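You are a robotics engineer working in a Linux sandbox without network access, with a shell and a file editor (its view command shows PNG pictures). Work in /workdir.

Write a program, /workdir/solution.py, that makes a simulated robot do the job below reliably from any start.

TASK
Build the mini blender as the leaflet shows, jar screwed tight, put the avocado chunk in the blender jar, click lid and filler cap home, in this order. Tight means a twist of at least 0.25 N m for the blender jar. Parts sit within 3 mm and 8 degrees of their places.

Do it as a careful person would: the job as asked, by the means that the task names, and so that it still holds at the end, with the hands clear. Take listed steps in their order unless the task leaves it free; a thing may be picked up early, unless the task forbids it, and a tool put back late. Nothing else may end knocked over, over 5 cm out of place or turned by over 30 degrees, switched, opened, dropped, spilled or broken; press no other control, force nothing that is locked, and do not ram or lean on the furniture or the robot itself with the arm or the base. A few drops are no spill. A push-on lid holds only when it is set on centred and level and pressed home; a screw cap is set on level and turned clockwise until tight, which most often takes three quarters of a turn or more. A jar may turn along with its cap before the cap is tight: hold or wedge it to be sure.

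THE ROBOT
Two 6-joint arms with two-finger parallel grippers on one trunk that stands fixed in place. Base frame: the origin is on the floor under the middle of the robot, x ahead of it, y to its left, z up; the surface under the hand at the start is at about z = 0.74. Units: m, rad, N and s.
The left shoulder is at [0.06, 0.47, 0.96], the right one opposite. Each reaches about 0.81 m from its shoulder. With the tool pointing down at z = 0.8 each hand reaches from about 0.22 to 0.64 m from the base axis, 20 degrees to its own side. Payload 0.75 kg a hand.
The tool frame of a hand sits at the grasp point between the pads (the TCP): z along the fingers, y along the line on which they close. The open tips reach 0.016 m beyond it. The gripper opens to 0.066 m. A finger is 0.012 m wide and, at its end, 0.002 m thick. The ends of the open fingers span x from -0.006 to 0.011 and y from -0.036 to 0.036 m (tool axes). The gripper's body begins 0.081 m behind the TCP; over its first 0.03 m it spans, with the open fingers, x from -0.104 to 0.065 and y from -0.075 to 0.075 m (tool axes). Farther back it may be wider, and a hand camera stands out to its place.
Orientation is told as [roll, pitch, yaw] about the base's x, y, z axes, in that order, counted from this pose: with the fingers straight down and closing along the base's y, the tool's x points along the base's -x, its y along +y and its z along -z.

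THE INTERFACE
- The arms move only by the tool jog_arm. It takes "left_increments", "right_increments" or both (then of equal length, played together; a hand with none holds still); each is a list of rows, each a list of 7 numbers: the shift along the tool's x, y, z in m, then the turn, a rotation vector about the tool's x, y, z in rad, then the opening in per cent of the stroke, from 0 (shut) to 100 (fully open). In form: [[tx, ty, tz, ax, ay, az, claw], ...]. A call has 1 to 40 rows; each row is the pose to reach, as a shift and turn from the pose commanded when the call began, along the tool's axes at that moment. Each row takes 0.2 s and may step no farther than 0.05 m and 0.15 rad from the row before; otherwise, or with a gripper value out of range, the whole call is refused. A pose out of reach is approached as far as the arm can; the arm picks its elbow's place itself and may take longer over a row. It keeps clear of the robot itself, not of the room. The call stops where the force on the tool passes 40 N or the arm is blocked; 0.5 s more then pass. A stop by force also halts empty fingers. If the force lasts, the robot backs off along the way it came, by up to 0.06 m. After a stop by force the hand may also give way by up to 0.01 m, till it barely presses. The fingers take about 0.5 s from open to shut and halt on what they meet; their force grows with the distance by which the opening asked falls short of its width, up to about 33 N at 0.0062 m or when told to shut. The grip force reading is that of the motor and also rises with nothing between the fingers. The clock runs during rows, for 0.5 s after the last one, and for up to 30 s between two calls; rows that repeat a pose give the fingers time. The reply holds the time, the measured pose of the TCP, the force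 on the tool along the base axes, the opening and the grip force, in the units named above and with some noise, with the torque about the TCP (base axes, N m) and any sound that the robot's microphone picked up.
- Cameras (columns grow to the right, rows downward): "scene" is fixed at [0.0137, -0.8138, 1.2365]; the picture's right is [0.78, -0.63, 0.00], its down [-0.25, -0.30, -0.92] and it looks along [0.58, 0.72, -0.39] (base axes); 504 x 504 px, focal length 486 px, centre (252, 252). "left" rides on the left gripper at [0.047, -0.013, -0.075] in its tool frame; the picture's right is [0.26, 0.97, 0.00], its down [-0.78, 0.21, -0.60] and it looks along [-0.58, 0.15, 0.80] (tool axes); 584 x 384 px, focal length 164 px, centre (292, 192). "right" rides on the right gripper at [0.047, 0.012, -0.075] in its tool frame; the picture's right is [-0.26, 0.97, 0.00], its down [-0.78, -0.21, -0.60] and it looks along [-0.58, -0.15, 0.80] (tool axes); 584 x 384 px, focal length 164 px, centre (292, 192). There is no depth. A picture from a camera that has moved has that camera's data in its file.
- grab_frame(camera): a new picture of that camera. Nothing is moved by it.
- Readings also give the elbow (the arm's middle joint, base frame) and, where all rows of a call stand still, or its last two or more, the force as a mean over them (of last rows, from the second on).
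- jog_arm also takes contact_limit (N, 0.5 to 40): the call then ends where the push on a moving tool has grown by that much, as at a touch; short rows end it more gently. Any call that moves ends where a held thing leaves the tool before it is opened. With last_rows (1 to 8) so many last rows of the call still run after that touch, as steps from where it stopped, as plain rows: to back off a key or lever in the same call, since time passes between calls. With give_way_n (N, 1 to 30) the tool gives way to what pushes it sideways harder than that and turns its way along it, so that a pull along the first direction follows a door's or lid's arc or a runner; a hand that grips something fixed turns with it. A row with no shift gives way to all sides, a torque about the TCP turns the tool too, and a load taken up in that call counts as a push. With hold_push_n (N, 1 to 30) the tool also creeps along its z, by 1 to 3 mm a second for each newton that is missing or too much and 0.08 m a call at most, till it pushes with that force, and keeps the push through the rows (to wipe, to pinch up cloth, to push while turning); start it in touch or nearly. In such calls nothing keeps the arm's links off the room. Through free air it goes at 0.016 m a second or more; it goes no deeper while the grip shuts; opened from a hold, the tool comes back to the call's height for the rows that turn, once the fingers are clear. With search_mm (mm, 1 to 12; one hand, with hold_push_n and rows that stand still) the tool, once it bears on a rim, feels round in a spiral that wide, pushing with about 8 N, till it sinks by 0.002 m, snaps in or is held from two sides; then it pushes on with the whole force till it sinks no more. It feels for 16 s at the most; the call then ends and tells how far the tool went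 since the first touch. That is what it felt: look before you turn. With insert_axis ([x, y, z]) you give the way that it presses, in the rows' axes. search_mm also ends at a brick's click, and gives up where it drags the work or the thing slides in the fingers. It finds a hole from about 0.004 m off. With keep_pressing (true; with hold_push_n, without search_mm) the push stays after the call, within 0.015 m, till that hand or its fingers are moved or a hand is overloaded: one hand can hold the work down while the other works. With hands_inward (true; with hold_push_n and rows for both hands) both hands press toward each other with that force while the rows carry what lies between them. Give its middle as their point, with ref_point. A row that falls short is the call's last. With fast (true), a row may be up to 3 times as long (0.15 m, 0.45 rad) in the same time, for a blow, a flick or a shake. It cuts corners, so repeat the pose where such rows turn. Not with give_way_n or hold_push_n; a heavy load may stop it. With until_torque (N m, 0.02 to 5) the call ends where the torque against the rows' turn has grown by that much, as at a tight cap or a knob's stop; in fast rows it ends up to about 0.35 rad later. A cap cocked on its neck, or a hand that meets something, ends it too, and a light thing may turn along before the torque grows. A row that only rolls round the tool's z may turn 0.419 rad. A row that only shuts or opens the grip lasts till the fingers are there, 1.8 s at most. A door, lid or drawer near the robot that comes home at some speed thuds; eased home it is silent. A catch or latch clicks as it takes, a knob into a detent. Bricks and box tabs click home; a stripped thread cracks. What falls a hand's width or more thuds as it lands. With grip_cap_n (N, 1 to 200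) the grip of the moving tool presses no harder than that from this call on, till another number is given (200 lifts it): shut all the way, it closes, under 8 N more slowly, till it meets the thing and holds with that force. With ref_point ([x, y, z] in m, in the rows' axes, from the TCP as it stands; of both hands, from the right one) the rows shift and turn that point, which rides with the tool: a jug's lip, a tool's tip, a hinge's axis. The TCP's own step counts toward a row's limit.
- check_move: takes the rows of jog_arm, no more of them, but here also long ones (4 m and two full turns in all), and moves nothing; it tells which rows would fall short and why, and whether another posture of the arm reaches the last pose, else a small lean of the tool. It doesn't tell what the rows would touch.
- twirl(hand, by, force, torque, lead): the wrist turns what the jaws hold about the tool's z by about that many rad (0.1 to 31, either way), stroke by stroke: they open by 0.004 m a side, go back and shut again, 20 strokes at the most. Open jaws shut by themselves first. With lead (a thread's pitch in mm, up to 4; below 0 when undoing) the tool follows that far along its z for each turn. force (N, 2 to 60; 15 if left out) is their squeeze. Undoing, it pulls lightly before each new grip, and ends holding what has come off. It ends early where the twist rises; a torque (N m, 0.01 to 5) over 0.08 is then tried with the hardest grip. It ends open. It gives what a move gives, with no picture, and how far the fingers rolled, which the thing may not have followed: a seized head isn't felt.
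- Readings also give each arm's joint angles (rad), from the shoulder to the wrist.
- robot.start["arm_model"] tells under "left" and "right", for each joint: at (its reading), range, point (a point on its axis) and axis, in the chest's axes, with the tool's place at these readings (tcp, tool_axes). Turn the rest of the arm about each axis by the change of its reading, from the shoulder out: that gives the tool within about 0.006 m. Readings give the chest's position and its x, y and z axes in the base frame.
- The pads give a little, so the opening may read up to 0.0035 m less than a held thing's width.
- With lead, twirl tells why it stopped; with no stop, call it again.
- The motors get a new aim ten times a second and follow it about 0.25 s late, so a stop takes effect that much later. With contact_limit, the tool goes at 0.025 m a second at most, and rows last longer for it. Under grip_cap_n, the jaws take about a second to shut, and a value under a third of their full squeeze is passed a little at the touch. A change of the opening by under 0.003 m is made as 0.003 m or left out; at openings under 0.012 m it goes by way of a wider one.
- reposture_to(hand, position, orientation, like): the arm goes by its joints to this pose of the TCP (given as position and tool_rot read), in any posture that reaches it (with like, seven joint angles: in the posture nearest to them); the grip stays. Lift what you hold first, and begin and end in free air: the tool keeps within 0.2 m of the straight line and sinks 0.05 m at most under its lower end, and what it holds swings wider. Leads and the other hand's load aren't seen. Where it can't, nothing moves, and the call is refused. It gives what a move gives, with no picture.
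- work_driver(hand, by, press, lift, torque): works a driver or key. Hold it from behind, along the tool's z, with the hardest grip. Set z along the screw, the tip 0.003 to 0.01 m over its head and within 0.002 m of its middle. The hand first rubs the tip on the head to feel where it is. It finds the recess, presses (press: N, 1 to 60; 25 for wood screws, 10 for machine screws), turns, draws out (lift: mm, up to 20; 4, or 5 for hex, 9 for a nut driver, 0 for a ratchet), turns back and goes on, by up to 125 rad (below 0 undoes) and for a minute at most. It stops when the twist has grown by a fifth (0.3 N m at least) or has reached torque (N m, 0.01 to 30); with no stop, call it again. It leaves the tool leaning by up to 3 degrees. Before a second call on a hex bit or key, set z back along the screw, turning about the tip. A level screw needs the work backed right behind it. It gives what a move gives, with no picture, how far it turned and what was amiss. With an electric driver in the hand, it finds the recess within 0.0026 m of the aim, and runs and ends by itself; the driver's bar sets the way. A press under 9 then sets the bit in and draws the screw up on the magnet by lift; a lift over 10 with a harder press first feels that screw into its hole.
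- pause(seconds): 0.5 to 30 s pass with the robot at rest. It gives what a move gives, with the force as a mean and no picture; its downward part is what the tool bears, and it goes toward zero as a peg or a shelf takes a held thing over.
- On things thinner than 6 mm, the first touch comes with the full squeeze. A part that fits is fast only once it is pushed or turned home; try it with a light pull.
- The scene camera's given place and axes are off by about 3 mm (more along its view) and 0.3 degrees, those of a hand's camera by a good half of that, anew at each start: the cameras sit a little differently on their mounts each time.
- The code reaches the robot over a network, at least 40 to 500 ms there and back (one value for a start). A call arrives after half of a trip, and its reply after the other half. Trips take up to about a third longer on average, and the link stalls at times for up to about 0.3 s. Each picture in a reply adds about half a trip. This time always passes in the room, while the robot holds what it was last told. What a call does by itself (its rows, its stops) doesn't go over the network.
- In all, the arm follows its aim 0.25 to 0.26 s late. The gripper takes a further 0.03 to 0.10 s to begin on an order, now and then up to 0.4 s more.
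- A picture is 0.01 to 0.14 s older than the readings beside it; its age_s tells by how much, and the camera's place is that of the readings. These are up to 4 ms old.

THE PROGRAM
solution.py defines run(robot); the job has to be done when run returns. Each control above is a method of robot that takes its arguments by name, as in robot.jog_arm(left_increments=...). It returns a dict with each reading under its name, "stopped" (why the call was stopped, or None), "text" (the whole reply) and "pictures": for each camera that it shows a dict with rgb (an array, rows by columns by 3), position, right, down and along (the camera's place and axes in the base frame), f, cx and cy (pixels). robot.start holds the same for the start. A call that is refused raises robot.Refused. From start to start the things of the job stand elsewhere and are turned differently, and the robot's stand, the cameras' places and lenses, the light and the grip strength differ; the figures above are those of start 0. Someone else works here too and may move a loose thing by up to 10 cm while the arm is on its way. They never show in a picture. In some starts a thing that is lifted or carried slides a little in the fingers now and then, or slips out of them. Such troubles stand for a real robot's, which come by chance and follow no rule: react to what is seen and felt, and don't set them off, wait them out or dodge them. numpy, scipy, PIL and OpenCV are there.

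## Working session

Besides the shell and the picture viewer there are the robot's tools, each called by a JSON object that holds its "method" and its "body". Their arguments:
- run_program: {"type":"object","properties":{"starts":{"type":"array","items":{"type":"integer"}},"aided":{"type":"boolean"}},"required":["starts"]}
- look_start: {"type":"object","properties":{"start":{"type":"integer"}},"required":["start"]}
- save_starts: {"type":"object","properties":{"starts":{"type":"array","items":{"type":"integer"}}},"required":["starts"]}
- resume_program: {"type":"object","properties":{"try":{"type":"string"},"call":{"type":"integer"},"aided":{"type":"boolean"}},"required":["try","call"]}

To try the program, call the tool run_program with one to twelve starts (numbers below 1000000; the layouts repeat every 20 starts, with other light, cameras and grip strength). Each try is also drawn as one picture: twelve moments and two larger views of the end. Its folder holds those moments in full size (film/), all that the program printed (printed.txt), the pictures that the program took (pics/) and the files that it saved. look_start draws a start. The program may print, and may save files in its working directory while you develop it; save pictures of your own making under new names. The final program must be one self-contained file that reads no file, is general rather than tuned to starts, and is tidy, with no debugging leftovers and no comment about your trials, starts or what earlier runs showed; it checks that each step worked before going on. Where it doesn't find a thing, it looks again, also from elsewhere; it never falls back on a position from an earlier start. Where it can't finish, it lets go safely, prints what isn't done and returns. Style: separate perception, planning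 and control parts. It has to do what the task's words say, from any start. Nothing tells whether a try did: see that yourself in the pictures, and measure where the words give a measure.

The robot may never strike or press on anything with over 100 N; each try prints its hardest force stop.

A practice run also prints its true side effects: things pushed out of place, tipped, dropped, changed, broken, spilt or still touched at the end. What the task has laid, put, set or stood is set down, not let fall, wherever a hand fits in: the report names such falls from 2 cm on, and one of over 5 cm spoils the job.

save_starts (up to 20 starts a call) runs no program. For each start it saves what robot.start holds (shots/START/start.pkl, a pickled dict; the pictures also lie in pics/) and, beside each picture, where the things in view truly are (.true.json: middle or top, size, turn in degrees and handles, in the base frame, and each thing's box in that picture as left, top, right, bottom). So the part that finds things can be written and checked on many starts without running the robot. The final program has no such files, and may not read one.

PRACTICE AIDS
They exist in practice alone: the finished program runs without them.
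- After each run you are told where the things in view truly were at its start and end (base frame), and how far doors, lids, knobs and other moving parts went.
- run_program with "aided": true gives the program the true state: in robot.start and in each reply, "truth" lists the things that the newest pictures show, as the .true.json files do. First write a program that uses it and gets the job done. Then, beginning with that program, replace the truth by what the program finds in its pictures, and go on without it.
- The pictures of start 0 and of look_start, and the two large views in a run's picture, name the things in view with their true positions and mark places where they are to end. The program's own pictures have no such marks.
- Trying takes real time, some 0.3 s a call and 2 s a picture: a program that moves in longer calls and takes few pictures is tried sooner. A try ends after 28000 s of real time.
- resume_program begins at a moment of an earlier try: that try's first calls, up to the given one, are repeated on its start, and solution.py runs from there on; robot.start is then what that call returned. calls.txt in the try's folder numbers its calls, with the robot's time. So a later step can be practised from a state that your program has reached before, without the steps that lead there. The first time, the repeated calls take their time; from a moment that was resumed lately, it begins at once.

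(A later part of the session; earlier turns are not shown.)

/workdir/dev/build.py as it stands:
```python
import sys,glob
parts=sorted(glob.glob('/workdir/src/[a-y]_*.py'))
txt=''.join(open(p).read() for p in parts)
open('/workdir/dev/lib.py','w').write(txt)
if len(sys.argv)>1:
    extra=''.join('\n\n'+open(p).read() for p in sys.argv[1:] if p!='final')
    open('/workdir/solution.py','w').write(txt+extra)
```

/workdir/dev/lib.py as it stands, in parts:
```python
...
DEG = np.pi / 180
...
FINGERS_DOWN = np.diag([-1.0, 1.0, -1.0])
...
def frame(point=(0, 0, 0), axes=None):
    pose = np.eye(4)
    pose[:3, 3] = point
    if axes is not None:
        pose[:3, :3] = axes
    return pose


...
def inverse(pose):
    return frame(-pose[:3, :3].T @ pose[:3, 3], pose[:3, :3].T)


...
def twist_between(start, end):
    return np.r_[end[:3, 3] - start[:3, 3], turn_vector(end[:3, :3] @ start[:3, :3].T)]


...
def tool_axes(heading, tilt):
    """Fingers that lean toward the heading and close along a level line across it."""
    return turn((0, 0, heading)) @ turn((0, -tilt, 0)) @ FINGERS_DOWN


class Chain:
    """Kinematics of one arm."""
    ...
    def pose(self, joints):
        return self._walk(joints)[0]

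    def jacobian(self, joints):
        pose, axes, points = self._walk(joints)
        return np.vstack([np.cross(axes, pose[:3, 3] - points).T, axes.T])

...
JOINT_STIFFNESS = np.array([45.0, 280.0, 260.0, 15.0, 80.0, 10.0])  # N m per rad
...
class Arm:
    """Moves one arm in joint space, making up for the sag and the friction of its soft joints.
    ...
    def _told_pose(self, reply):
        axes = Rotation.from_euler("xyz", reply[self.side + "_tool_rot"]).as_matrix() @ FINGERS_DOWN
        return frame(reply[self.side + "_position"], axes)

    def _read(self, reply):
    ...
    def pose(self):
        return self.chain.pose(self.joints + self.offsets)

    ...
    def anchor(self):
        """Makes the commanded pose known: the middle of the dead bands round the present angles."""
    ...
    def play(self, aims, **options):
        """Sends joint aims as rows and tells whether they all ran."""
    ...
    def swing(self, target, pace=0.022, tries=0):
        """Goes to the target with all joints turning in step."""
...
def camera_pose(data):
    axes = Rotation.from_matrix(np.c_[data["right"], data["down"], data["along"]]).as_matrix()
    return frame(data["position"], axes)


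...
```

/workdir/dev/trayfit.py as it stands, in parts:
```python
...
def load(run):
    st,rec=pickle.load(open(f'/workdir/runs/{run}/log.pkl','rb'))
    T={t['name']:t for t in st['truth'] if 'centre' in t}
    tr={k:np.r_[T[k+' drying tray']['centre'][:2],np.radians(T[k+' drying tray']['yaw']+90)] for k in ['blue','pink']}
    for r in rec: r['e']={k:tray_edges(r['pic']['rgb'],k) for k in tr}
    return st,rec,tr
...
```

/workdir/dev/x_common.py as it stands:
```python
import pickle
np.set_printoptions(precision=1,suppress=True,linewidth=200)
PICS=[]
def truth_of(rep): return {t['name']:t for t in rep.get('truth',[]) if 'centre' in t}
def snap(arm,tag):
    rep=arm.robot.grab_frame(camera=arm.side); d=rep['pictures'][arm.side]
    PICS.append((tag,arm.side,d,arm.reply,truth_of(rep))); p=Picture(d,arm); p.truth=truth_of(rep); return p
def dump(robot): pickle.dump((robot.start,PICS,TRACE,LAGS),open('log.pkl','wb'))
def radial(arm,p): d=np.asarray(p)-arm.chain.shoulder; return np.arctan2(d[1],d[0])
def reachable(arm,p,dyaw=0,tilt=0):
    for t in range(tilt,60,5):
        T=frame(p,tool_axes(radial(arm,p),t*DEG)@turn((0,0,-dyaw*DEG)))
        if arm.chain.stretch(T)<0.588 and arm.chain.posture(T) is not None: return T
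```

```bash
cd /workdir; cat runs/011_start5/printed.txt
```

```text
[   0.0    0.0    0.0    0.0    0.0    0.0] q [  -0.4    1.5    0.1    0.7    0.5    8.2] raw [   0.0    0.0    2.0    0.0   -1.0    9.0] 5.6
[   0.0    0.0    0.0    0.0    0.0    0.0] q [  -0.3    1.0    0.9    0.7    0.2    8.2] raw [   0.0    0.0    4.0    0.0   -1.0    9.0] 6.7
[   0.0    0.0    0.0    0.0    0.0    0.0] q [  -0.3    0.5    1.5    0.7    0.1    8.2] raw [   0.0   -2.0    4.0    0.0   -1.0    9.0] 7.8
[   0.0    0.0    0.0    0.0    0.0    0.0] q [  -0.3    0.5    1.5    0.7    0.1    8.2] raw [   0.0   -2.0    4.0    0.0   -1.0    9.0] 8.8
[   0.0    0.0    0.0    0.0    0.0    0.0] q [  -0.2    0.1    1.7    0.6    0.3    8.4] raw [   0.0   -2.0    4.0    0.0   -1.0    9.0] 9.9
pause [  -0.3   -0.2    1.9    0.7    0.4    8.2] [   0.0   -2.0    6.0    0.0   -1.0    9.0]
pause [  -0.3   -0.8    2.5    0.7    0.3    8.2] [   0.0   -4.0    6.0    0.0   -1.0    9.0]
pause [  -0.3   -2.1    3.6    0.7    0.6    8.3] [   0.0   -4.0    6.0    0.0   -1.0    9.0]
[   0.0    0.0    0.0    0.0    0.0    0.0] q [  -0.2   -3.2    5.8    0.6   -2.5    8.4] raw [   0.0   -4.0    6.0    0.0   -1.0    9.0] 19.0
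[   2.0    0.0    0.0    0.0    0.0    0.0] q [  -0.5   -3.4    5.7    1.4   -2.3    3.7] raw [   0.0   -4.0    6.0    0.0   -1.0    5.0] 20.1
[   4.0    0.0    0.0    0.0    0.0    0.0] q [   3.2   -3.0    4.2    1.3   -1.2    4.4] raw [   6.0   -4.0    6.0    0.0   -1.0    5.0] 21.2
[   6.0    0.0    0.0    0.0    0.0    0.0] q [   5.7   -3.2    4.0    0.8   -0.7    7.2] raw [   7.0   -4.0    6.0    0.0   -1.0    7.0] 22.3
[   8.0    0.0    0.0    0.0    0.0    0.0] q [   8.6   -2.1    1.8    0.3    2.4   10.2] raw [   9.0   -4.0    4.0    0.0    0.0   10.0] 23.4
[  10.0    0.0    0.0    0.0    0.0    0.0] q [  11.0   -4.0    3.8    0.5    0.2    8.6] raw [  13.0   -4.0    4.0    0.0    0.0    9.0] 24.5
[  10.0    0.0    0.0    0.0    0.0    0.0] q [  11.0   -3.7    2.9    0.5    0.8    8.6] raw [  13.0   -4.0    4.0    0.0    0.0    9.0] 25.5
[   8.0    0.0    0.0    0.0    0.0    0.0] q [  10.9   -3.7    1.9    1.1    3.8    6.2] raw [  13.0   -4.0    4.0    0.0    2.0    9.0] 26.6
[   6.0    0.0    0.0    0.0    0.0    0.0] q [  10.8   -3.4    0.9    1.3    4.6    5.0] raw [  13.0   -4.0    2.0    0.0    4.0    5.0] 27.7
[   4.0    0.0    0.0    0.0    0.0    0.0] q [  10.4   -2.2   -0.8    1.2    5.1    5.6] raw [  13.0   -4.0    2.0    0.0    4.0    7.0] 28.8
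[   2.0    0.0    0.0    0.0    0.0    0.0] q [   7.8   -4.1    1.8    0.8    2.3    7.3] raw [   9.0   -4.0    2.0    0.0    4.0    7.0] 29.9
[   0.0    0.0    0.0    0.0    0.0    0.0] q [   5.8   -3.6   -0.5    1.2    4.1    5.1] raw [   7.0   -4.0    0.0    0.0    4.0    7.0] 30.9
[  -2.0    0.0    0.0    0.0    0.0    0.0] q [   4.8   -3.4   -1.4    0.8    4.9    7.2] raw [   6.0   -4.0    0.0    0.0    4.0    9.0] 32.0
[  -4.0    0.0    0.0    0.0    0.0    0.0] q [   3.6   -3.3   -1.7    0.7    5.0    8.1] raw [   6.0   -4.0    0.0    0.0    4.0    9.0] 33.1
[  -6.0    0.0    0.0    0.0    0.0    0.0] q [   1.4   -3.9   -0.4    0.8    2.3    6.9] raw [   2.0   -4.0    0.0    0.0    4.0    9.0] 34.2
[  -8.0    0.0    0.0    0.0    0.0    0.0] q [  -4.2   -3.9   -0.7    1.5    2.6    3.0] raw [  -1.0   -4.0   -1.0    0.0    4.0    5.0] 35.3
[ -10.0    0.0    0.0    0.0    0.0    0.0] q [  -4.1   -1.8   -4.9    0.7    3.7    7.4] raw [  -3.0   -4.0   -1.0    0.0    0.0    9.0] 36.3
[   0.0    0.0    0.0    0.0    0.0    0.0] q [  -1.5   -3.5   -0.7    0.8   -2.7    6.0] raw [   0.0   -4.0    0.0    0.0   -3.0    9.0] 37.4
[   0.0    0.0    0.0    0.0    0.0    0.0] q [  -1.3   -3.6   -0.2    0.7   -3.1    6.2] raw [   0.0   -5.0    2.0    0.0   -3.0    9.0] 38.5
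[   0.0    0.0    2.0    0.0    0.0    0.0] q [  -0.2   -4.4    1.5    2.5   -2.1    8.4] raw [   0.0   -5.0    2.0    2.0   -1.0    9.0] 39.6
[   0.0    0.0    4.0    0.0    0.0    0.0] q [  -0.9   -3.8    0.6    5.0    0.1    6.4] raw [   0.0   -5.0    2.0    4.0   -1.0    9.0] 40.7
[   0.0    0.0    6.0    0.0    0.0    0.0] q [  -0.9   -4.1    1.5    5.0   -0.5    6.4] raw [   0.0   -5.0    2.0    4.0   -1.0    9.0] 41.7
[   0.0    0.0    8.0    0.0    0.0    0.0] q [  -1.1   -4.8    4.3    5.1   -1.6    6.1] raw [   0.0   -5.0    6.0    4.0   -1.0    9.0] 42.8
[   0.0    0.0   10.0    0.0    0.0    0.0] q [  -1.2   -4.4   10.9    5.2   -6.6    6.1] raw [   0.0   -5.0   13.0    4.0   -7.0    9.0] 43.9
[   0.0    0.0   12.0    0.0    0.0    0.0] q [  -0.8   -3.9   11.2    2.9   -5.4    7.7] raw [   0.0   -5.0   14.0    2.0   -7.0   10.0] 45.0
[   0.0    0.0   14.0    0.0    0.0    0.0] q [  -0.7   -4.0   11.7    2.8   -5.8    7.8] raw [   0.0   -5.0   14.0    2.0   -7.0   10.0] 46.1
[   0.0    0.0   16.0    0.0    0.0    0.0] q [  -1.0   -4.8   13.3    7.9   -2.7   -2.0] raw [   0.0   -5.0   14.0    7.0   -3.0    0.0] 47.1
[   0.0    0.0   16.0    0.0    0.0    0.0] q [  -1.0   -5.1   14.2    7.9   -3.3   -2.0] raw [   0.0   -5.0   14.0    7.0   -3.0    0.0] 48.4
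[   0.0    0.0   14.0    0.0    0.0    0.0] q [  -1.0   -5.4   14.6    7.9   -2.4   -2.0] raw [   0.0   -5.0   16.0    7.0   -3.0    0.0] 49.5
[   0.0    0.0   12.0    0.0    0.0    0.0] q [  -1.1   -5.6   15.0    7.9   -2.5   -2.2] raw [   0.0   -5.0   16.0    7.0   -3.0   -2.0] 50.5
[   0.0    0.0   10.0    0.0    0.0    0.0] q [  -1.2   -5.3   14.5    9.6    0.6   -5.1] raw [   0.0   -5.0   16.0    7.0    0.0   -2.0] 51.6
[   0.0    0.0    8.0    0.0    0.0    0.0] q [  -1.2   -6.0   15.4    9.6   -0.6   -5.1] raw [   0.0   -7.0   16.0    7.0    0.0   -2.0] 52.7
[   0.0    0.0    6.0    0.0    0.0    0.0] q [  -1.2   -5.7   14.5    9.6   -0.0   -5.1] raw [   0.0   -7.0   16.0    7.0    0.0   -2.0] 53.7
[   0.0    0.0    4.0    0.0    0.0    0.0] q [  -1.4   -5.7   13.8    9.6    0.7   -5.3] raw [   0.0   -7.0   14.0    7.0    0.0   -2.0] 54.8
[   0.0    0.0    2.0    0.0    0.0    0.0] q [  -0.8   -5.3    4.8    8.3    7.3   -4.0] raw [   0.0   -7.0    7.0    7.0    6.0   -2.0] 55.9
[   0.0    0.0    0.0    0.0    0.0    0.0] q [  -0.1   -5.1    4.6    6.8    0.4    3.4] raw [   0.0   -7.0    6.0    7.0    0.0    3.0] 57.0
[   0.0    0.0   -2.0    0.0    0.0    0.0] q [  -0.1   -5.1    3.6    6.8    3.4    3.3] raw [   0.0   -7.0    6.0    7.0    2.0    3.0] 58.1
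[   0.0    0.0   -4.0    0.0    0.0    0.0] q [  -0.3   -5.4   -3.2    6.8    8.4    3.0] raw [   0.0   -7.0   -1.0    7.0    7.0    2.0] 59.1
[   0.0    0.0   -6.0    0.0    0.0    0.0] q [  -0.7   -5.9   -5.5    6.8    9.3    2.7] raw [   0.0   -5.0   -5.0    7.0    9.0    2.0] 60.2
[   0.0    0.0   -8.0    0.0    0.0    0.0] q [   0.1   -4.9  -10.9    6.8   10.6    2.4] raw [   0.0   -5.0   -8.0    7.0    9.0    3.0] 61.3
[   0.0    0.0  -10.0    0.0    0.0    0.0] q [   0.1   -4.5  -11.8    6.8   11.1    2.4] raw [   0.0   -5.0   -8.0    7.0    9.0    3.0] 62.4
[   0.0    0.0  -12.0    0.0    0.0    0.0] q [   0.1   -5.0  -13.0    6.4    8.8    3.6] raw [   0.0   -5.0  -12.0    7.0    9.0    3.0] 63.5
[   0.0    0.0  -14.0    0.0    0.0    0.0] q [   0.3   -4.4  -14.3    6.4    9.6    3.8] raw [   0.0   -5.0  -12.0    7.0    9.0    3.0] 64.6
[   0.0    0.0  -16.0    0.0    0.0    0.0] q [   0.5   -5.9  -16.5    6.2    8.3    4.1] raw [   0.0   -5.0  -17.0    7.0    9.0    3.0] 65.7
[   0.0    0.0    0.0    0.0    0.0    0.0] q [  -0.2   -4.1   -9.0    3.0    3.1    5.1] raw [   0.0   -5.0   -7.0    2.0    2.0    5.0] 66.7
[   0.0    0.0    0.0    0.0    0.0    0.0] q [  -0.2   -4.4   -8.1    3.0    2.5    5.1] raw [   0.0   -5.0   -7.0    2.0    2.0    5.0] 67.8
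[   0.0    0.0    0.0    0.0    2.0    0.0] q [  -0.6   -4.9   -1.1    3.2    1.0    4.7] raw [   0.0   -5.0    0.0    2.0    0.0    7.0] 68.9
[   0.0    0.0    0.0    0.0    4.0    0.0] q [  -0.6   -5.1   -0.1    3.2    0.2    4.7] raw [   0.0   -5.0    0.0    2.0    0.0    7.0] 70.0
[   0.0    0.0    0.0    0.0    6.0    0.0] q [  -0.5   -5.5    0.8    3.2   -0.4    4.7] raw [   2.0   -5.0    2.0    2.0   -1.0    7.0] 71.0
[   0.0    0.0    0.0    0.0    8.0    0.0] q [  -0.7   -4.5   -0.3    7.7    1.7    3.2] raw [   2.0   -5.0    2.0    5.0    0.0    5.0] 72.1
[   0.0    0.0    0.0    0.0   10.0    0.0] q [  -0.8   -4.6    0.2    7.8    1.2    3.1] raw [   2.0   -5.0    2.0    5.0    0.0    5.0] 73.2
[   0.0    0.0    0.0    0.0   12.0    0.0] q [   0.0   -5.1    0.9    1.8   11.2    8.8] raw [   2.0   -5.0    2.0    2.0   11.0    9.0] 74.3
[   0.0    0.0    0.0    0.0   12.0    0.0] q [  -0.6   -5.2    1.0    3.5   11.1    5.5] raw [   2.0   -5.0    2.0    2.0   11.0    9.0] 75.4
[   0.0    0.0    0.0    0.0   10.0    0.0] q [  -0.4   -5.4    1.3    3.4   11.0    5.7] raw [   2.0   -5.0    2.0    2.0   11.0    9.0] 76.4
[   0.0    0.0    0.0    0.0    8.0    0.0] q [  -0.3   -5.4    1.5    2.9    8.0    8.0] raw [   2.0   -5.0    2.0    0.0    7.0    9.0] 77.5
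[   0.0    0.0    0.0    0.0    6.0    0.0] q [  -0.3   -5.2    1.1    3.3    8.1    5.9] raw [   2.0   -5.0    2.0    0.0    7.0    9.0] 78.6
[   0.0    0.0    0.0    0.0    4.0    0.0] q [  -0.3   -5.3    0.9    3.3    8.4    5.9] raw [   2.0   -5.0    2.0    0.0    7.0    9.0] 79.7
[   0.0    0.0    0.0    0.0    2.0    0.0] q [  -0.0   -4.2   -1.7    3.3    9.8    6.1] raw [   2.0   -5.0    2.0    0.0    7.0    9.0] 80.8
[   0.0    0.0    0.0    0.0    0.0    0.0] q [   0.2   -4.8   -0.8    2.9    7.6    7.5] raw [   2.0   -5.0    0.0    0.0    7.0    9.0] 81.8
[   0.0    0.0    0.0    0.0   -2.0    0.0] q [   0.2   -4.5   -1.7    2.9    8.2    7.5] raw [   2.0   -5.0    0.0    0.0    7.0    9.0] 82.9
[   0.0    0.0    0.0    0.0   -4.0    0.0] q [   0.4   -5.1   -0.8    2.6   -3.2    6.9] raw [   2.0   -5.0    0.0    2.0   -3.0    9.0] 84.0
[   0.0    0.0    0.0    0.0   -6.0    0.0] q [   0.6   -5.3   -0.4    2.6   -3.3    7.1] raw [   2.0   -5.0    0.0    2.0   -3.0    9.0] 85.1
[   0.0    0.0    0.0    0.0   -8.0    0.0] q [   0.6   -5.3   -0.4    2.6   -3.3    7.1] raw [   2.0   -5.0    0.0    2.0   -3.0    9.0] 86.2
[   0.0    0.0    0.0    0.0  -10.0    0.0] q [   0.5   -4.6   -2.0    2.2   -1.4    9.2] raw [   2.0   -5.0    0.0    2.0   -3.0    9.0] 87.2
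[   0.0    0.0    0.0    0.0  -12.0    0.0] q [   0.7   -4.4   -2.4    2.2   -1.2    9.4] raw [   2.0   -5.0    0.0    2.0   -3.0    9.0] 88.3
[   0.0    0.0    0.0    0.0    0.0    0.0] q [   1.1   -4.6   -2.1   -0.2   -1.3   11.0] raw [   2.0   -5.0    0.0    0.0   -3.0   10.0] 89.4
```

```bash
cd /workdir; cat > /tmp/s.py <<'E'
import sys; sys.path.insert(0,'/workdir/dev')
from lib import *
import pickle
np.set_printoptions(precision=1,suppress=True,linewidth=220,formatter={'float':lambda v:'%6.1f'%v})
class R: pass
r=R(); r.start,P,T,L=pickle.load(open('runs/010_start5/log.pkl','rb'))
A={h:Arm(r,h) for h in ('left','right')}
D=[]
for tag,h,d,rep,tr in P:
    a=A[h]; a._read(rep); raw=np.array(rep[h+'_joint angles'])[Chain.JOINTS]
    told=a._told_pose(rep); F=a.chain.pose(raw); C=camera_pose(d)
    m=inverse(told)@C; m2=inverse(F)@C
    D.append(np.r_[1000*(a.joints-raw),1000*twist_between(F,told),1000*twist_between(a.told_mount,m),1000*twist_between(a.told_mount,m2)])
    if h=='left' and len(D)<14: print(tag[:6].ljust(6),D[-1][:6],D[-1][6:12],D[-1][12:18],D[-1][18:])
D=np.array(D); H=np.array([p[1]=='left' for p in P])
for m in (H,~H): print(D[m].mean(0));print(D[m].std(0))
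print(P[3][3]['text']); print({k:(v.tolist() if hasattr(v,'tolist') else v) for k,v in P[3][2].items() if k!='rgb'})
E
python3 /tmp/s.py
```

```text
tray   [   0.5   -1.7    0.2   -1.5   -0.3    1.3] [   0.1    0.0    0.7    0.6   -2.3    0.2] [  -0.1    0.4    0.3    0.4    1.1    0.4] [  -0.0    0.4   -0.3   -1.0   -0.8    0.1]
tray   [   1.8    1.5   -2.1   -1.3    2.1    2.8] [   0.1   -0.6   -0.1    0.8    1.3    0.3] [   0.5    0.2    0.1    0.3    0.1    1.1] [   0.7   -0.5    0.2   -1.2    0.7    1.0]
tray   [   0.7    0.2   -0.5    0.2    1.3   -0.2] [  -0.3   -0.2    0.0    0.4    1.0   -0.8] [   0.1    0.7    0.0   -0.2    0.0   -0.1] [  -0.1    0.5   -0.0    0.8    0.4    0.7]
tray   [  -0.1    1.7   -2.0    0.3    0.9    0.1] [   0.4   -0.2   -0.1    0.2    0.7    0.3] [   0.8    0.4   -0.0    0.4   -0.6    0.7] [   0.9   -0.1    0.1   -0.3   -0.5    0.4]
tray   [   0.5   -0.8   -0.4   -0.8    0.3   -0.5] [   0.1   -0.1    0.5    0.4   -1.2   -1.4] [   0.1    0.9    0.5    0.6    0.1   -1.2] [   0.1    1.2    0.0   -0.1    0.9    0.3]
tray   [   1.8   -0.3   -0.8   -1.8    1.3    3.8] [  -0.1   -0.3    0.3   -0.2    0.3    0.7] [   0.0    0.5    0.0    0.6    0.7    0.6] [  -0.2    0.1   -0.2    0.5    0.8   -0.1]
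tray   [  -0.2   -0.6   -0.7   -0.5    0.5    1.2] [   0.2    0.1    0.4    0.0   -0.8    1.2] [   0.9    0.2   -0.1   -0.7   -0.7    0.3] [   0.9    0.0   -0.5   -0.0   -0.3   -0.9]
drive  [   0.8   -1.5    0.5    1.1   -0.8    2.4] [  -0.1   -0.4    0.4   -1.8   -0.9    2.5] [  -0.2    0.5   -0.1   -0.3    1.3    0.8] [  -0.3    0.0   -0.5    0.5   -0.6   -1.7]
drive  [  -0.2   -1.8    0.9    0.4   -0.4   -2.1] [   0.0    0.0    0.4   -1.1   -0.8   -1.5] [   0.4    0.0    0.2   -1.2   -0.1   -0.6] [   0.4    0.2   -0.2    0.1   -0.2    0.9]
drive  [   0.1   -0.0    1.8   -0.6   -0.6    0.2] [  -0.4    0.5   -0.3    1.0    0.6   -0.3] [   0.2    0.8    0.1    1.3   -0.1    0.7] [   0.4    0.3    0.4    2.4    0.4    1.0]
jar co [   1.5   -1.0   -1.0   -0.5    2.1    1.3] [  -0.2   -0.5    0.6    0.4   -0.1   -0.5] [   0.2    0.3    0.6    0.7   -0.1   -0.3] [   0.1   -0.2    0.0    0.3    0.1    0.2]
jar co [   1.1    0.3   -0.5   -1.4   -1.2   -0.0] [   0.2   -0.4   -0.0    0.1   -1.7   -2.1] [   0.1   -0.1   -0.0   -0.4    0.7   -0.5] [   0.3   -0.4    0.0    0.5   -0.8    1.6]
jar co [   0.2    0.0   -0.0    0.1    0.9    0.6] [  -0.2   -0.0   -0.0    0.4    0.8    0.5] [   0.3    1.0    0.2   -0.0   -0.0   -0.2] [   0.2    0.8    0.2    0.9    0.0   -0.7]
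[   0.4   -0.3   -0.1   -0.2    0.2    0.6   -0.0   -0.1    0.1    0.0   -0.2    0.1    0.3    0.4    0.1    0.2    0.3    0.2    0.3    0.3   -0.0    0.1    0.2    0.2]
[   0.6    1.0    1.3    0.9    1.1    1.3    0.3    0.2    0.3    0.7    1.1    1.0    0.3    0.3    0.2    0.7    0.7    0.6    0.4    0.5    0.3    0.8    0.8    0.8]
[  -0.2   -0.1   -0.2    0.1    0.2   -0.2    0.1   -0.1    0.1    0.0   -0.2   -0.1    0.1   -0.7    0.1    1.0   -1.1    0.7   -0.1   -0.8   -0.0    1.0   -0.8    0.8]
[   0.7    1.0    1.7    0.8    1.5    1.1    0.4    0.3    0.4    1.1    1.2    1.0    0.8    0.9    0.4    0.7    0.7    0.7    0.8    0.9    0.5    1.1    1.1    0.8]
time_s: 29.3
left_position: [0.355, 0.2967, 0.8788]
left_tool_rot: [-0.003, 0.004, 1.208]
left_wrist_force: [2.7, -1.7, -0.5]
left_torque: [0.08, 0.05, -0.06]
left_gripper_width: 0.0659
left_finger_force: 0.1
left_joint angles: [0.529, 0.12, 0.0, 2.061, 0.005, 0.956, 1.733]
left_elbow: [0.142, 0.4222, 1.251]
right_position: [0.359, -0.471, 0.9644]
right_tool_rot: [-0.004, -0.021, 0.004]
right_wrist_force: [1.3, -0.4, -1.1]
right_torque: [-0.02, 0.04, 0.0]
right_gripper_width: 0.0659
right_finger_force: 0.1
right_joint angles: [-0.002, -0.155, 0.0, 2.072, -0.003, 1.206, -0.005]
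right_elbow: [0.0729, -0.47, 1.2659]
left joints allow a turn about the tool's z of: [4.712, -1.222]
chest position: [-0.0, -0.0, 0.96]
chest axes: [[1.0, 0.0, 0.0], [0.0, 1.0, 0.0], [0.0, 0.0, 1.0]]
{'position': [0.3498, 0.2482, 0.9547], 'right': [-0.9945, 0.1044, -0.0024], 'down': [0.0826, 0.8006, 0.5935], 'along': [0.0639, 0.5901, -0.8048], 'f': 163.8, 'cx': 292.0, 'cy': 192.0, 'age_s': 0.04}
```

```bash
cd /workdir; cat > dev/x2.py <<'E'
def run(robot):
    a=Arm(robot,'left'); a.anchor()
    np.set_printoptions(formatter={'float':lambda v:'%5.1f'%v})
    raw=lambda:np.array(a.reply['left_joint angles'])[Chain.JOINTS]
    try:
        a.swing(frame((0.40,0.1,0.9),tool_axes(-0.8,10*DEG)))
        q0=a.joints.copy(); r0=raw(); a0=a.aim.copy(); c=a.joints+a.bands.mean(0)
        def step(d,mode):
            aim=c+np.array(d)*1e-3
            if mode=='rep':
                a.aim=aim; pose=a.chain.pose(aim)
                a._read(robot.reposture_to(hand='left',position=pose[:3,3].tolist(),orientation=Rotation.from_matrix(pose[:3,:3]@FINGERS_DOWN).as_euler('xyz').tolist(),like=np.insert(aim,2,0).tolist()))
            elif mode=='wig': a.play([aim+[0,0,0,0,0,0.1],aim,aim])
            else: a.play([aim]*2)
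            t=np.r_[a.force,a.torque]; tau=a.chain.jacobian(a.joints).T@t
            print(mode,np.array(d,int),'raw',1000*(raw()-r0),'tau/k',-1000*tau/JOINT_STIFFNESS,'dp',1000*(a.pose[:3,3]-a.chain.pose(q0)[:3,3]),a.reply['time_s'])
        for mode in ('rep','wig'):
          for j,rng in ((0,8),(2,16),(4,12)):
            s=2 if j!=2 else 4
            for v in list(np.arange(0,rng+1,s))+list(np.arange(rng-s,-rng-1,-s)):
                d=np.zeros(6); d[j]=v; step(d,mode)
    finally: dump(robot)
E
python3 dev/build.py dev/x_common.py dev/x2.py
```

```text
(no output)
```

{"method": "run_program", "body": {"starts": [5]}}

```text
start 5: the program ran to its end; ended at 102 s after 92 calls; force stops 0; side effects: none; picture: runs/012_start5/film.png
truly, at the start (base frame, m): jar collar middle [0.4, 0.247, 0.762], turned -30.0 degrees; spindle plate middle [0.495, 0.352, 0.758], turned -70.0 degrees; sealing ring middle [0.487, 0.245, 0.748], turned -90.0 degrees; drive coupling middle [0.32, 0.237, 0.751], turned -90.0 degrees; speed knob middle [0.342, 0.376, 0.752], turned 171.0 degrees; blunt beater middle [0.471, 0.443, 0.748], turned 91.0 degrees; blender jar middle [0.475, -0.165, 0.799], turned -92.0 degrees; avocado chunk middle [0.344, -0.073, 0.757], turned 113.0 degrees; blender jar top [0.474, -0.18, 0.759], turned 88.0 degrees; jar lid middle [0.379, -0.181, 0.755], turned -92.0 degrees; filler cap middle [0.299, -0.188, 0.754], turned -92.0 degrees; pink drying tray middle [0.401, -0.132, 0.746], turned -92.0 degrees; mini blender base middle [0.445, 0.072, 0.782], turned -90.0 degrees; blue drying tray middle [0.405, 0.297, 0.747], turned -90.0 degrees
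truly, at the end (base frame, m): jar collar middle [0.4, 0.247, 0.762], turned -30.0 degrees; spindle plate middle [0.495, 0.352, 0.758], turned -70.0 degrees; sealing ring middle [0.487, 0.245, 0.748], turned -90.0 degrees; drive coupling middle [0.32, 0.237, 0.751], turned -90.0 degrees; speed knob middle [0.342, 0.376, 0.752], turned 171.0 degrees; blunt beater middle [0.471, 0.443, 0.748], turned 91.0 degrees; blender jar middle [0.475, -0.165, 0.799], turned -92.0 degrees; avocado chunk middle [0.344, -0.073, 0.757], turned 113.0 degrees; blender jar top [0.474, -0.18, 0.759], turned 88.0 degrees; jar lid middle [0.379, -0.181, 0.755], turned -92.0 degrees; filler cap middle [0.299, -0.188, 0.754], turned -92.0 degrees; mini blender base middle [0.445, 0.072, 0.782], turned -90.0 degrees; blue drying tray middle [0.405, 0.297, 0.747], turned -90.0 degrees; pink drying tray middle [0.401, -0.132, 0.746], turned -92.0 degrees; yellow t-shirt middle [0.621, 0.333, 0.771], its own corners (two of the hem, then the upper outer ends) [[0.701, 0.337, 0.741], [0.629, 0.329, 0.741], [0.573, 0.431, 0.741], [0.677, 0.256, 0.741]], the middle of its top edge [0.538, 0.356, 0.746], 21% lying open
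.7   2.0  -4.4   4.4  -3.6] dp [  0.7  -2.9   5.3] 78.7
wig [0 0 0 0 2 0] raw [  2.0  -5.0  -3.0   4.0   0.0   4.0] tau/k [ -1.8  -0.6  -0.1  -2.6   1.2  -2.0] dp [  0.2  -2.2   4.5] 80.0
wig [0 0 0 0 4 0] raw [  2.0  -5.0  -1.0   4.0  -3.0   7.0] tau/k [ -7.3   0.4   3.2  -5.8   6.2   0.5] dp [ -0.2  -1.8   3.6] 81.2
wig [0 0 0 0 6 0] raw [  2.0  -5.0   4.0   4.0  -3.0   6.0] tau/k [ -9.6   0.4   3.0 -10.3   6.0  -1.0] dp [ -1.2  -1.0   1.9] 82.5
wig [0 0 0 0 8 0] raw [  0.0  -5.0   4.0   4.0   6.0   7.0] tau/k [  3.8  -0.2  -0.4   2.6  -0.7  -0.3] dp [ -2.0   0.3   1.7] 83.8
wig [ 0  0  0  0 10  0] raw [  0.0  -5.0   4.0   5.0   7.0   6.0] tau/k [  3.2   0.1   1.3   5.4   2.6  -0.3] dp [ -2.4   0.5   1.7] 85.1
wig [ 0  0  0  0 12  0] raw [  0.0  -5.0   4.0   5.0  13.0   7.0] tau/k [  4.3  -1.5  -4.4   2.7  -7.6  -2.2] dp [ -3.2   1.1   1.8] 86.4
wig [ 0  0  0  0 10  0] raw [  0.0  -5.0   4.0   5.0  11.0   7.0] tau/k [  1.4  -0.9  -1.0   0.4  -1.4  -0.2] dp [ -2.8   0.8   2.0] 87.6
wig [0 0 0 0 8 0] raw [  0.0  -5.0   2.0   5.0   6.0   6.0] tau/k [  7.4   0.1  -0.4   7.4  -0.6   0.8] dp [ -1.9   0.3   2.4] 88.9
wig [0 0 0 0 6 0] raw [  0.0  -5.0   4.0   5.0   2.0   6.0] tau/k [ -1.3  -1.5  -0.2  -4.1   1.8  -3.3] dp [ -1.4  -0.2   2.5] 90.2
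wig [0 0 0 0 4 0] raw [  0.0  -5.0   4.0   5.0   2.0   6.0] tau/k [ -7.3  -0.8  -0.4  -7.8   0.7   0.8] dp [ -1.4  -0.1   2.5] 91.5
wig [0 0 0 0 2 0] raw [  0.0  -5.0   4.0   4.0  -5.0   2.0] tau/k [  0.2  -2.1  -1.2   2.5   0.5   3.2] dp [ -0.4  -0.8   2.5] 92.8
wig [0 0 0 0 0 0] raw [  0.0  -7.0   4.0   5.0  -5.0   7.0] tau/k [  5.7   1.2   1.6   4.8   2.9  -3.0] dp [ -0.8  -1.1   2.5] 94.0
wig [ 0  0  0  0 -2  0] raw [  0.0  -7.0   2.0   4.0  -1.0   9.0] tau/k [  2.1  -0.3  -2.6   2.5  -5.3   0.1] dp [ -0.6  -0.6   2.9] 95.3
wig [ 0  0  0  0 -4  0] raw [  0.0  -7.0   2.0   5.0  -7.0   2.0] tau/k [ -0.7  -0.1  -0.3  -1.2  -0.7  -1.0] dp [ -0.0  -1.8   3.3] 96.6
wig [ 0  0  0  0 -6  0] raw [  0.0  -5.0   0.0   5.0  -1.0   4.0] tau/k [  3.5  -0.7  -3.0   8.0  -6.0   4.7] dp [ -0.3  -1.5   3.6] 97.9
wig [ 0  0  0  0 -8  0] raw [  0.0  -7.0   0.0   5.0 -10.0   6.0] tau/k [  5.5  -0.0   0.2   3.2  -0.2  -3.2] dp [  1.0  -2.9   4.1] 99.2
wig [  0   0   0   0 -10   0] raw [  0.0  -5.0  -1.0   7.0  -8.0   6.0] tau/k [  7.0  -1.0  -2.5   5.2  -3.5  -0.6] dp [  0.5  -2.6   4.1] 100.4
wig [  0   0   0   0 -12   0] raw [  0.0  -5.0  -1.0   4.0 -12.0   7.0] tau/k [  4.8  -1.3  -2.0   3.6  -2.4   0.5] dp [  1.4  -3.0   4.2] 101.7
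```

```bash
cd /workdir; cat runs/012_start5/printed.txt
```

```text
rep [0 0 0 0 0 0] raw [  0.0   1.0   0.0   0.0   0.0   2.0] tau/k [  7.3   0.2   0.9   4.9   1.9  -3.3] dp [ -0.1   0.0  -0.1] 5.4
rep [2 0 0 0 0 0] raw [  0.0   0.0   0.0   0.0   4.0   2.0] tau/k [  5.8  -2.6  -2.9   7.1  -3.0   0.3] dp [ -0.5   0.4  -0.1] 6.3
rep [4 0 0 0 0 0] raw [  0.0   0.0   0.0   0.0  -3.0   4.0] tau/k [  7.1  -0.2   1.0   6.2   1.6  -1.0] dp [  0.1  -0.6   0.2] 7.2
rep [6 0 0 0 0 0] raw [  4.0   0.0   0.0   0.0  -3.0   6.0] tau/k [ -4.2  -0.4   3.0  -0.6   7.2   1.9] dp [ -1.1  -1.8   0.3] 8.0
rep [8 0 0 0 0 0] raw [  7.0   0.0   0.0   0.0  -3.0   6.0] tau/k [  3.7  -1.4   0.3   4.0   2.9  -0.0] dp [ -2.5  -3.1   0.1] 8.9
rep [6 0 0 0 0 0] raw [  7.0   0.0   0.0   0.0  -3.0   4.0] tau/k [ -1.7   1.0   1.3  -1.5   2.1   1.7] dp [ -2.5  -3.2   0.2] 9.8
rep [4 0 0 0 0 0] raw [  7.0   0.0   0.0   0.0  -3.0   0.0] tau/k [  4.1   1.4   2.4   4.6   4.3  -0.9] dp [ -2.5  -3.2   0.4] 10.7
rep [2 0 0 0 0 0] raw [  7.0   0.0   0.0   0.0  -3.0   7.0] tau/k [  3.8  -0.2   0.2   2.8   0.9   0.5] dp [ -2.5  -3.2   0.4] 11.6
rep [0 0 0 0 0 0] raw [  5.0   0.0   0.0   0.0  -3.0   7.0] tau/k [ -6.9  -2.3  -0.9  -7.8   1.7  -0.3] dp [ -1.8  -2.6   0.6] 12.4
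rep [-2  0  0  0  0  0] raw [  4.0   0.0   0.0   0.0  -3.0   6.0] tau/k [ -9.4  -0.2  -0.5  -9.0  -0.2   1.8] dp [ -1.1  -1.7   0.8] 13.3
rep [-4  0  0  0  0  0] raw [  0.0   0.0   0.0   0.0  -3.0   6.0] tau/k [-20.6  -1.1   1.5 -20.1   5.5   1.1] dp [  0.2  -0.7   0.9] 14.2
rep [-6  0  0  0  0  0] raw [  0.0  -2.0   0.0   0.0  -3.0   6.0] tau/k [ 10.7  -0.7   0.5  10.2   2.1  -0.2] dp [  0.2  -0.7   0.9] 15.1
rep [-8  0  0  0  0  0] raw [ -3.0  -2.0   0.0   0.0  -3.0   6.0] tau/k [  5.6   0.4   2.0   8.2   4.3   3.2] dp [  1.3   0.4   0.9] 15.9
rep [0 0 0 0 0 0] raw [ -2.0  -2.0   0.0   0.0  -3.0   4.0] tau/k [ -0.2   0.3   2.1   0.3   3.9   1.0] dp [  1.0   0.2   0.9] 16.8
rep [0 0 4 0 0 0] raw [ -2.0  -2.0   2.0   0.0  -7.0   4.0] tau/k [  2.4   1.1   3.1   6.1   5.1   1.9] dp [  1.1   0.1   0.6] 17.7
rep [0 0 8 0 0 0] raw [ -2.0  -2.0   2.0   4.0  -3.0   4.0] tau/k [ -0.4  -0.3   2.6   2.4   6.9   0.7] dp [  0.4   0.0   0.7] 18.6
rep [ 0  0 12  0  0  0] raw [ -2.0  -2.0   7.0   4.0  -3.0   4.0] tau/k [ -1.0  -0.2   3.6   2.6   7.9   5.3] dp [ -1.0   1.0  -1.1] 19.5
rep [ 0  0 16  0  0  0] raw [ -2.0  -2.0  13.0   2.0  -5.0   7.0] tau/k [ 13.3   1.4   3.9  12.9   7.5   1.4] dp [ -1.3   2.0  -2.1] 20.3
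rep [ 0  0 12  0  0  0] raw [ -2.0  -2.0  13.0   2.0  -1.0   7.0] tau/k [-11.2  -0.0  -0.0 -14.1   0.9  -3.3] dp [ -1.9   2.5  -2.2] 21.2
rep [0 0 8 0 0 0] raw [  0.0  -2.0  13.0   2.0   2.0   7.0] tau/k [ -1.6  -2.1  -3.4  -2.9  -5.2  -0.2] dp [ -2.7   2.8  -2.3] 22.1
rep [0 0 4 0 0 0] raw [  0.0  -2.0  11.0   4.0  -1.0   0.0] tau/k [  2.9  -2.5  -3.5   7.3  -4.3   2.0] dp [ -2.4   1.9  -1.8] 23.0
rep [0 0 0 0 0 0] raw [  0.0  -2.0   7.0   4.0  -1.0   0.0] tau/k [ -1.4  -1.8  -4.2   1.1  -7.3   4.2] dp [ -1.3   1.0  -0.5] 23.9
rep [ 0  0 -4  0  0  0] raw [  0.0  -2.0   2.0   4.0  -1.0   0.0] tau/k [  1.8  -2.4  -4.2   4.3  -6.3   1.6] dp [ -0.6  -0.1   0.9] 24.8
rep [ 0  0 -8  0  0  0] raw [  0.0  -2.0  -1.0   5.0  -1.0   0.0] tau/k [ -1.4  -2.6  -4.8  -0.3  -7.4   0.3] dp [  0.1  -1.1   2.0] 25.6
rep [  0   0 -12   0   0   0] raw [  0.0  -2.0  -5.0   5.0  -1.0   0.0] tau/k [  5.4  -2.1  -3.9   4.6  -6.0  -1.1] dp [  1.1  -1.9   3.6] 26.5
rep [  0   0 -16   0   0   0] raw [  0.0  -2.0  -7.0   5.0  -1.0   0.0] tau/k [  0.9  -1.8  -3.0   4.8  -4.6   3.7] dp [  1.2  -2.1   3.8] 27.4
rep [0 0 0 0 0 0] raw [  0.0  -4.0  -5.0   4.0  -3.0   2.0] tau/k [ -2.1   0.2   1.7  -5.5   4.3  -2.7] dp [  1.3  -1.7   3.4] 28.3
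rep [0 0 0 0 2 0] raw [  0.0  -4.0  -5.0   4.0  -1.0   2.0] tau/k [ -2.5  -0.3   1.9  -6.9   5.2  -6.4] dp [  1.2  -1.7   3.4] 29.2
rep [0 0 0 0 4 0] raw [  0.0  -4.0  -1.0   4.0  -1.0   2.0] tau/k [  5.4   2.3   5.3   4.5   9.0   0.5] dp [  0.5  -1.1   2.5] 30.0
rep [0 0 0 0 6 0] raw [  0.0  -4.0  -1.0   4.0  -3.0   2.0] tau/k [ -2.0   2.4   4.7  -3.1   7.8   0.5] dp [  0.4  -1.0   2.4] 30.9
rep [0 0 0 0 8 0] raw [  0.0  -4.0   0.0   7.0   4.0   2.0] tau/k [ -2.1  -1.7  -1.5  -2.0  -0.8   4.4] dp [ -0.9  -0.6   2.0] 31.8
rep [ 0  0  0  0 10  0] raw [  0.0  -4.0   0.0   5.0   6.0   2.0] tau/k [  2.7  -0.4   0.8   0.3   3.2  -3.3] dp [ -1.1  -0.1   1.9] 32.7
rep [ 0  0  0  0 12  0] raw [  0.0  -4.0   0.0   5.0   6.0   2.0] tau/k [ -7.6  -1.7  -0.3 -10.8   2.3  -0.8] dp [ -1.1  -0.1   1.9] 33.5
rep [ 0  0  0  0 10  0] raw [  0.0  -4.0   0.0   5.0   7.0   2.0] tau/k [  3.5  -0.3   1.1  -0.1   3.8  -3.6] dp [ -1.0   0.0   2.0] 34.4
rep [0 0 0 0 8 0] raw [  0.0  -4.0   0.0   5.0   7.0   2.0] tau/k [ -1.0  -0.5  -0.2  -1.3   0.7   0.8] dp [ -1.1   0.0   2.0] 35.3
rep [0 0 0 0 6 0] raw [  0.0  -4.0   0.0   5.0   7.0   2.0] tau/k [ -2.8   0.7   1.2   0.5   1.1   0.9] dp [ -1.1   0.0   2.0] 36.2
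rep [0 0 0 0 4 0] raw [  0.0  -4.0   0.0   5.0   7.0   2.0] tau/k [ 11.0  -0.7   1.0  10.8   2.6  -0.1] dp [ -1.0   0.0   2.1] 37.1
rep [0 0 0 0 2 0] raw [  0.0  -4.0   0.0   5.0   7.0   2.0] tau/k [  1.4   2.1   1.9   3.6   0.7   2.3] dp [ -1.0   0.0   2.1] 38.0
rep [0 0 0 0 0 0] raw [  0.0  -4.0  -1.0   5.0   7.0   2.0] tau/k [ -5.7   0.5  -1.1  -6.9  -3.1  -2.0] dp [ -1.0  -0.1   2.2] 38.8
rep [ 0  0  0  0 -2  0] raw [  0.0  -4.0  -1.0   5.0  -3.0   2.0] tau/k [  2.1  -0.8   0.9   4.2   2.7   1.5] dp [  0.3  -1.8   2.6] 39.7
rep [ 0  0  0  0 -4  0] raw [  0.0  -4.0   0.0   5.0  -3.0   2.0] tau/k [  7.2  -0.8   0.1  11.4   1.2   2.0] dp [  0.3  -1.8   2.7] 40.6
rep [ 0  0  0  0 -6  0] raw [  0.0  -4.0   0.0   5.0  -3.0   2.0] tau/k [  0.3   0.0   0.2  -2.7  -0.4  -4.2] dp [  0.3  -1.8   2.7] 41.5
rep [ 0  0  0  0 -8  0] raw [  0.0  -4.0   0.0   5.0  -5.0   2.0] tau/k [-12.2   1.0   1.2 -13.0   1.1  -1.0] dp [  0.3  -1.8   2.7] 42.3
rep [  0   0   0   0 -10   0] raw [  0.0  -4.0  -1.0   5.0  -5.0   2.0] tau/k [  2.9  -1.2  -2.0   2.3  -3.4  -1.0] dp [  0.3  -1.9   2.7] 43.2
rep [  0   0   0   0 -12   0] raw [  0.0  -4.0  -1.0   5.0 -14.0   2.0] tau/k [ -4.6   3.0   3.8  -3.2   4.4   3.0] dp [  1.5  -2.9   3.0] 44.1
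wig [0 0 0 0 0 0] raw [  0.0  -4.0   0.0   5.0  -5.0   9.0] tau/k [ -0.9   1.1   2.1  -3.1   4.3   1.8] dp [  0.3  -1.5   2.5] 45.4
wig [2 0 0 0 0 0] raw [  2.0  -4.0   2.0   4.0  -5.0  14.0] tau/k [  3.7  -1.6  -0.9   2.0   0.4  -2.2] dp [ -0.4  -1.6   2.1] 46.6
wig [4 0 0 0 0 0] raw [  4.0  -4.0   2.0   4.0  -5.0  11.0] tau/k [ -2.0  -0.6  -1.8  -4.3  -2.9  -1.5] dp [ -1.4  -2.1   2.3] 47.9
wig [6 0 0 0 0 0] raw [  4.0  -4.0   2.0   7.0  -1.0   6.0] tau/k [  2.6  -0.3  -1.2   1.1  -1.8  -0.5] dp [ -2.0  -2.0   2.2] 49.2
wig [8 0 0 0 0 0] raw [  7.0  -4.0   0.0   4.0   0.0   6.0] tau/k [  3.8  -1.9  -5.2   4.7  -8.9   1.9] dp [ -3.2  -2.5   2.1] 50.5
wig [6 0 0 0 0 0] raw [  7.0  -4.0   0.0   5.0  -1.0   6.0] tau/k [  1.9   0.9   0.8   0.4   0.1  -3.8] dp [ -2.7  -3.3   2.4] 51.8
wig [4 0 0 0 0 0] raw [  7.0  -4.0   0.0   4.0   4.0   6.0] tau/k [ 15.2  -1.4  -4.5  14.4  -8.2   0.5] dp [ -3.3  -2.6   2.4] 53.1
wig [2 0 0 0 0 0] raw [  7.0  -4.0   0.0   4.0  -1.0  11.0] tau/k [ -1.4  -1.3  -0.7   0.2   1.2  -0.5] dp [ -2.3  -3.2   2.7] 54.3
wig [0 0 0 0 0 0] raw [  4.0  -5.0   0.0   5.0   0.0  11.0] tau/k [ -2.3  -2.0  -2.8  -5.9  -3.2  -1.0] dp [ -1.7  -2.2   2.8] 55.6
wig [-2  0  0  0  0  0] raw [  4.0  -5.0  -1.0   4.0   0.0   4.0] tau/k [  3.1   2.0   2.4   7.2   2.5   0.2] dp [ -1.3  -1.7   2.9] 56.9
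wig [-4  0  0  0  0  0] raw [ -2.0  -5.0  -1.0   5.0   2.0   6.0] tau/k [  7.9   0.5  -0.9  11.0  -1.8   1.6] dp [  0.2  -0.2   2.9] 58.2
wig [-6  0  0  0  0  0] raw [ -3.0  -5.0  -1.0   4.0  -1.0   7.0] tau/k [ -1.8   1.1   1.5  -5.3   2.1  -5.3] dp [  1.7   0.2   3.4] 59.5
wig [-8  0  0  0  0  0] raw [ -5.0  -5.0  -1.0   5.0  -1.0  11.0] tau/k [ -1.8  -0.5   0.0  -3.2   0.7  -2.1] dp [  1.7   0.4   3.3] 60.7
wig [0 0 0 0 0 0] raw [ -2.0  -5.0  -1.0   5.0   0.0   4.0] tau/k [ -3.8  -1.1  -0.8  -3.4   0.1  -0.7] dp [  0.5  -0.3   3.1] 62.0
wig [0 0 4 0 0 0] raw [ -2.0  -5.0   2.0   5.0  -5.0   6.0] tau/k [  0.0  -0.3   2.6   0.0   6.1   1.7] dp [  0.7  -0.6   2.7] 63.3
wig [0 0 8 0 0 0] raw [ -2.0  -5.0   4.0   4.0  -3.0   6.0] tau/k [  2.3   3.4   4.2   5.3   4.7   4.2] dp [ -0.0   0.0   1.8] 64.6
wig [ 0  0 12  0  0  0] raw [  0.0  -5.0   6.0   4.0  -1.0  13.0] tau/k [  6.5   2.1   3.2   3.1   4.9  -1.9] dp [ -0.9   0.0   1.3] 65.8
wig [ 0  0 16  0  0  0] raw [  0.0  -5.0   9.0   2.0  -1.0  11.0] tau/k [  3.2   2.3   3.6  -1.4   5.2  -3.9] dp [ -1.7   0.8   0.1] 67.1
wig [ 0  0 12  0  0  0] raw [  2.0  -5.0   9.0   5.0  -1.0  11.0] tau/k [  4.9   0.6   2.3   3.6   3.6  -3.8] dp [ -2.7   0.4  -0.1] 68.4
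wig [0 0 8 0 0 0] raw [  2.0  -5.0   9.0   5.0   0.0   6.0] tau/k [ -2.9  -0.6  -1.9  -2.9  -3.0  -0.9] dp [ -3.1   0.6  -0.1] 69.7
wig [0 0 4 0 0 0] raw [  2.0  -5.0   9.0   5.0  -3.0   6.0] tau/k [ -6.2  -0.4  -0.2  -8.5  -1.0  -0.5] dp [ -2.5  -0.1   0.3] 71.0
wig [0 0 0 0 0 0] raw [  2.0  -5.0   7.0   5.0  -5.0   6.0] tau/k [ -5.1  -0.9  -0.3  -8.1   0.3  -1.6] dp [ -1.8  -0.4   0.4] 72.3
wig [ 0  0 -4  0  0  0] raw [  2.0  -5.0   4.0   5.0  -1.0   7.0] tau/k [ -9.3  -2.7  -4.4  -7.0  -5.8   1.6] dp [ -1.3  -0.6   1.7] 73.5
wig [ 0  0 -8  0  0  0] raw [  2.0  -5.0  -1.0   5.0  -1.0   7.0] tau/k [  4.3  -3.7  -5.5   4.2  -7.7  -0.9] dp [ -0.4  -1.8   3.6] 74.8
wig [  0   0 -12   0   0   0] raw [  2.0  -5.0  -7.0   4.0   0.0   6.0] tau/k [  2.3  -1.7  -2.3  -0.8  -2.7  -2.6] dp [  0.8  -3.0   5.4] 76.1
wig [  0   0 -16   0   0   0] raw [  2.0  -5.0  -8.0   5.0   0.0   6.0] tau/k [ -2.3  -1.4  -2.1  -1.2  -3.2   1.2] dp [  0.9  -3.2   5.7] 77.4
wig [0 0 0 0 0 0] raw [  2.0  -5.0  -7.0   5.0   0.0   9.0] tau/k [ -1.1   0.7   2.0  -4.4   4.4  -3.6] dp [  0.7  -2.9   5.3] 78.7
wig [0 0 0 0 2 0] raw [  2.0  -5.0  -3.0   4.0   0.0   4.0] tau/k [ -1.8  -0.6  -0.1  -2.6   1.2  -2.0] dp [  0.2  -2.2   4.5] 80.0
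wig [0 0 0 0 4 0] raw [  2.0  -5.0  -1.0   4.0  -3.0   7.0] tau/k [ -7.3   0.4   3.2  -5.8   6.2   0.5] dp [ -0.2  -1.8   3.6] 81.2
wig [0 0 0 0 6 0] raw [  2.0  -5.0   4.0   4.0  -3.0   6.0] tau/k [ -9.6   0.4   3.0 -10.3   6.0  -1.0] dp [ -1.2  -1.0   1.9] 82.5
wig [0 0 0 0 8 0] raw [  0.0  -5.0   4.0   4.0   6.0   7.0] tau/k [  3.8  -0.2  -0.4   2.6  -0.7  -0.3] dp [ -2.0   0.3   1.7] 83.8
wig [ 0  0  0  0 10  0] raw [  0.0  -5.0   4.0   5.0   7.0   6.0] tau/k [  3.2   0.1   1.3   5.4   2.6  -0.3] dp [ -2.4   0.5   1.7] 85.1
wig [ 0  0  0  0 12  0] raw [  0.0  -5.0   4.0   5.0  13.0   7.0] tau/k [  4.3  -1.5  -4.4   2.7  -7.6  -2.2] dp [ -3.2   1.1   1.8] 86.4
wig [ 0  0  0  0 10  0] raw [  0.0  -5.0   4.0   5.0  11.0   7.0] tau/k [  1.4  -0.9  -1.0   0.4  -1.4  -0.2] dp [ -2.8   0.8   2.0] 87.6
wig [0 0 0 0 8 0] raw [  0.0  -5.0   2.0   5.0   6.0   6.0] tau/k [  7.4   0.1  -0.4   7.4  -0.6   0.8] dp [ -1.9   0.3   2.4] 88.9
wig [0 0 0 0 6 0] raw [  0.0  -5.0   4.0   5.0   2.0   6.0] tau/k [ -1.3  -1.5  -0.2  -4.1   1.8  -3.3] dp [ -1.4  -0.2   2.5] 90.2
wig [0 0 0 0 4 0] raw [  0.0  -5.0   4.0   5.0   2.0   6.0] tau/k [ -7.3  -0.8  -0.4  -7.8   0.7   0.8] dp [ -1.4  -0.1   2.5] 91.5
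wig [0 0 0 0 2 0] raw [  0.0  -5.0   4.0   4.0  -5.0   2.0] tau/k [  0.2  -2.1  -1.2   2.5   0.5   3.2] dp [ -0.4  -0.8   2.5] 92.8
wig [0 0 0 0 0 0] raw [  0.0  -7.0   4.0   5.0  -5.0   7.0] tau/k [  5.7   1.2   1.6   4.8   2.9  -3.0] dp [ -0.8  -1.1   2.5] 94.0
wig [ 0  0  0  0 -2  0] raw [  0.0  -7.0   2.0   4.0  -1.0   9.0] tau/k [  2.1  -0.3  -2.6   2.5  -5.3   0.1] dp [ -0.6  -0.6   2.9] 95.3
wig [ 0  0  0  0 -4  0] raw [  0.0  -7.0   2.0   5.0  -7.0   2.0] tau/k [ -0.7  -0.1  -0.3  -1.2  -0.7  -1.0] dp [ -0.0  -1.8   3.3] 96.6
wig [ 0  0  0  0 -6  0] raw [  0.0  -5.0   0.0   5.0  -1.0   4.0] tau/k [  3.5  -0.7  -3.0   8.0  -6.0   4.7] dp [ -0.3  -1.5   3.6] 97.9
wig [ 0  0  0  0 -8  0] raw [  0.0  -7.0   0.0   5.0 -10.0   6.0] tau/k [  5.5  -0.0   0.2   3.2  -0.2  -3.2] dp [  1.0  -2.9   4.1] 99.2
wig [  0   0   0   0 -10   0] raw [  0.0  -5.0  -1.0   7.0  -8.0   6.0] tau/k [  7.0  -1.0  -2.5   5.2  -3.5  -0.6] dp [  0.5  -2.6   4.1] 100.4
wig [  0   0   0   0 -12   0] raw [  0.0  -5.0  -1.0   4.0 -12.0   7.0] tau/k [  4.8  -1.3  -2.0   3.6  -2.4   0.5] dp [  1.4  -3.0   4.2] 101.7
```

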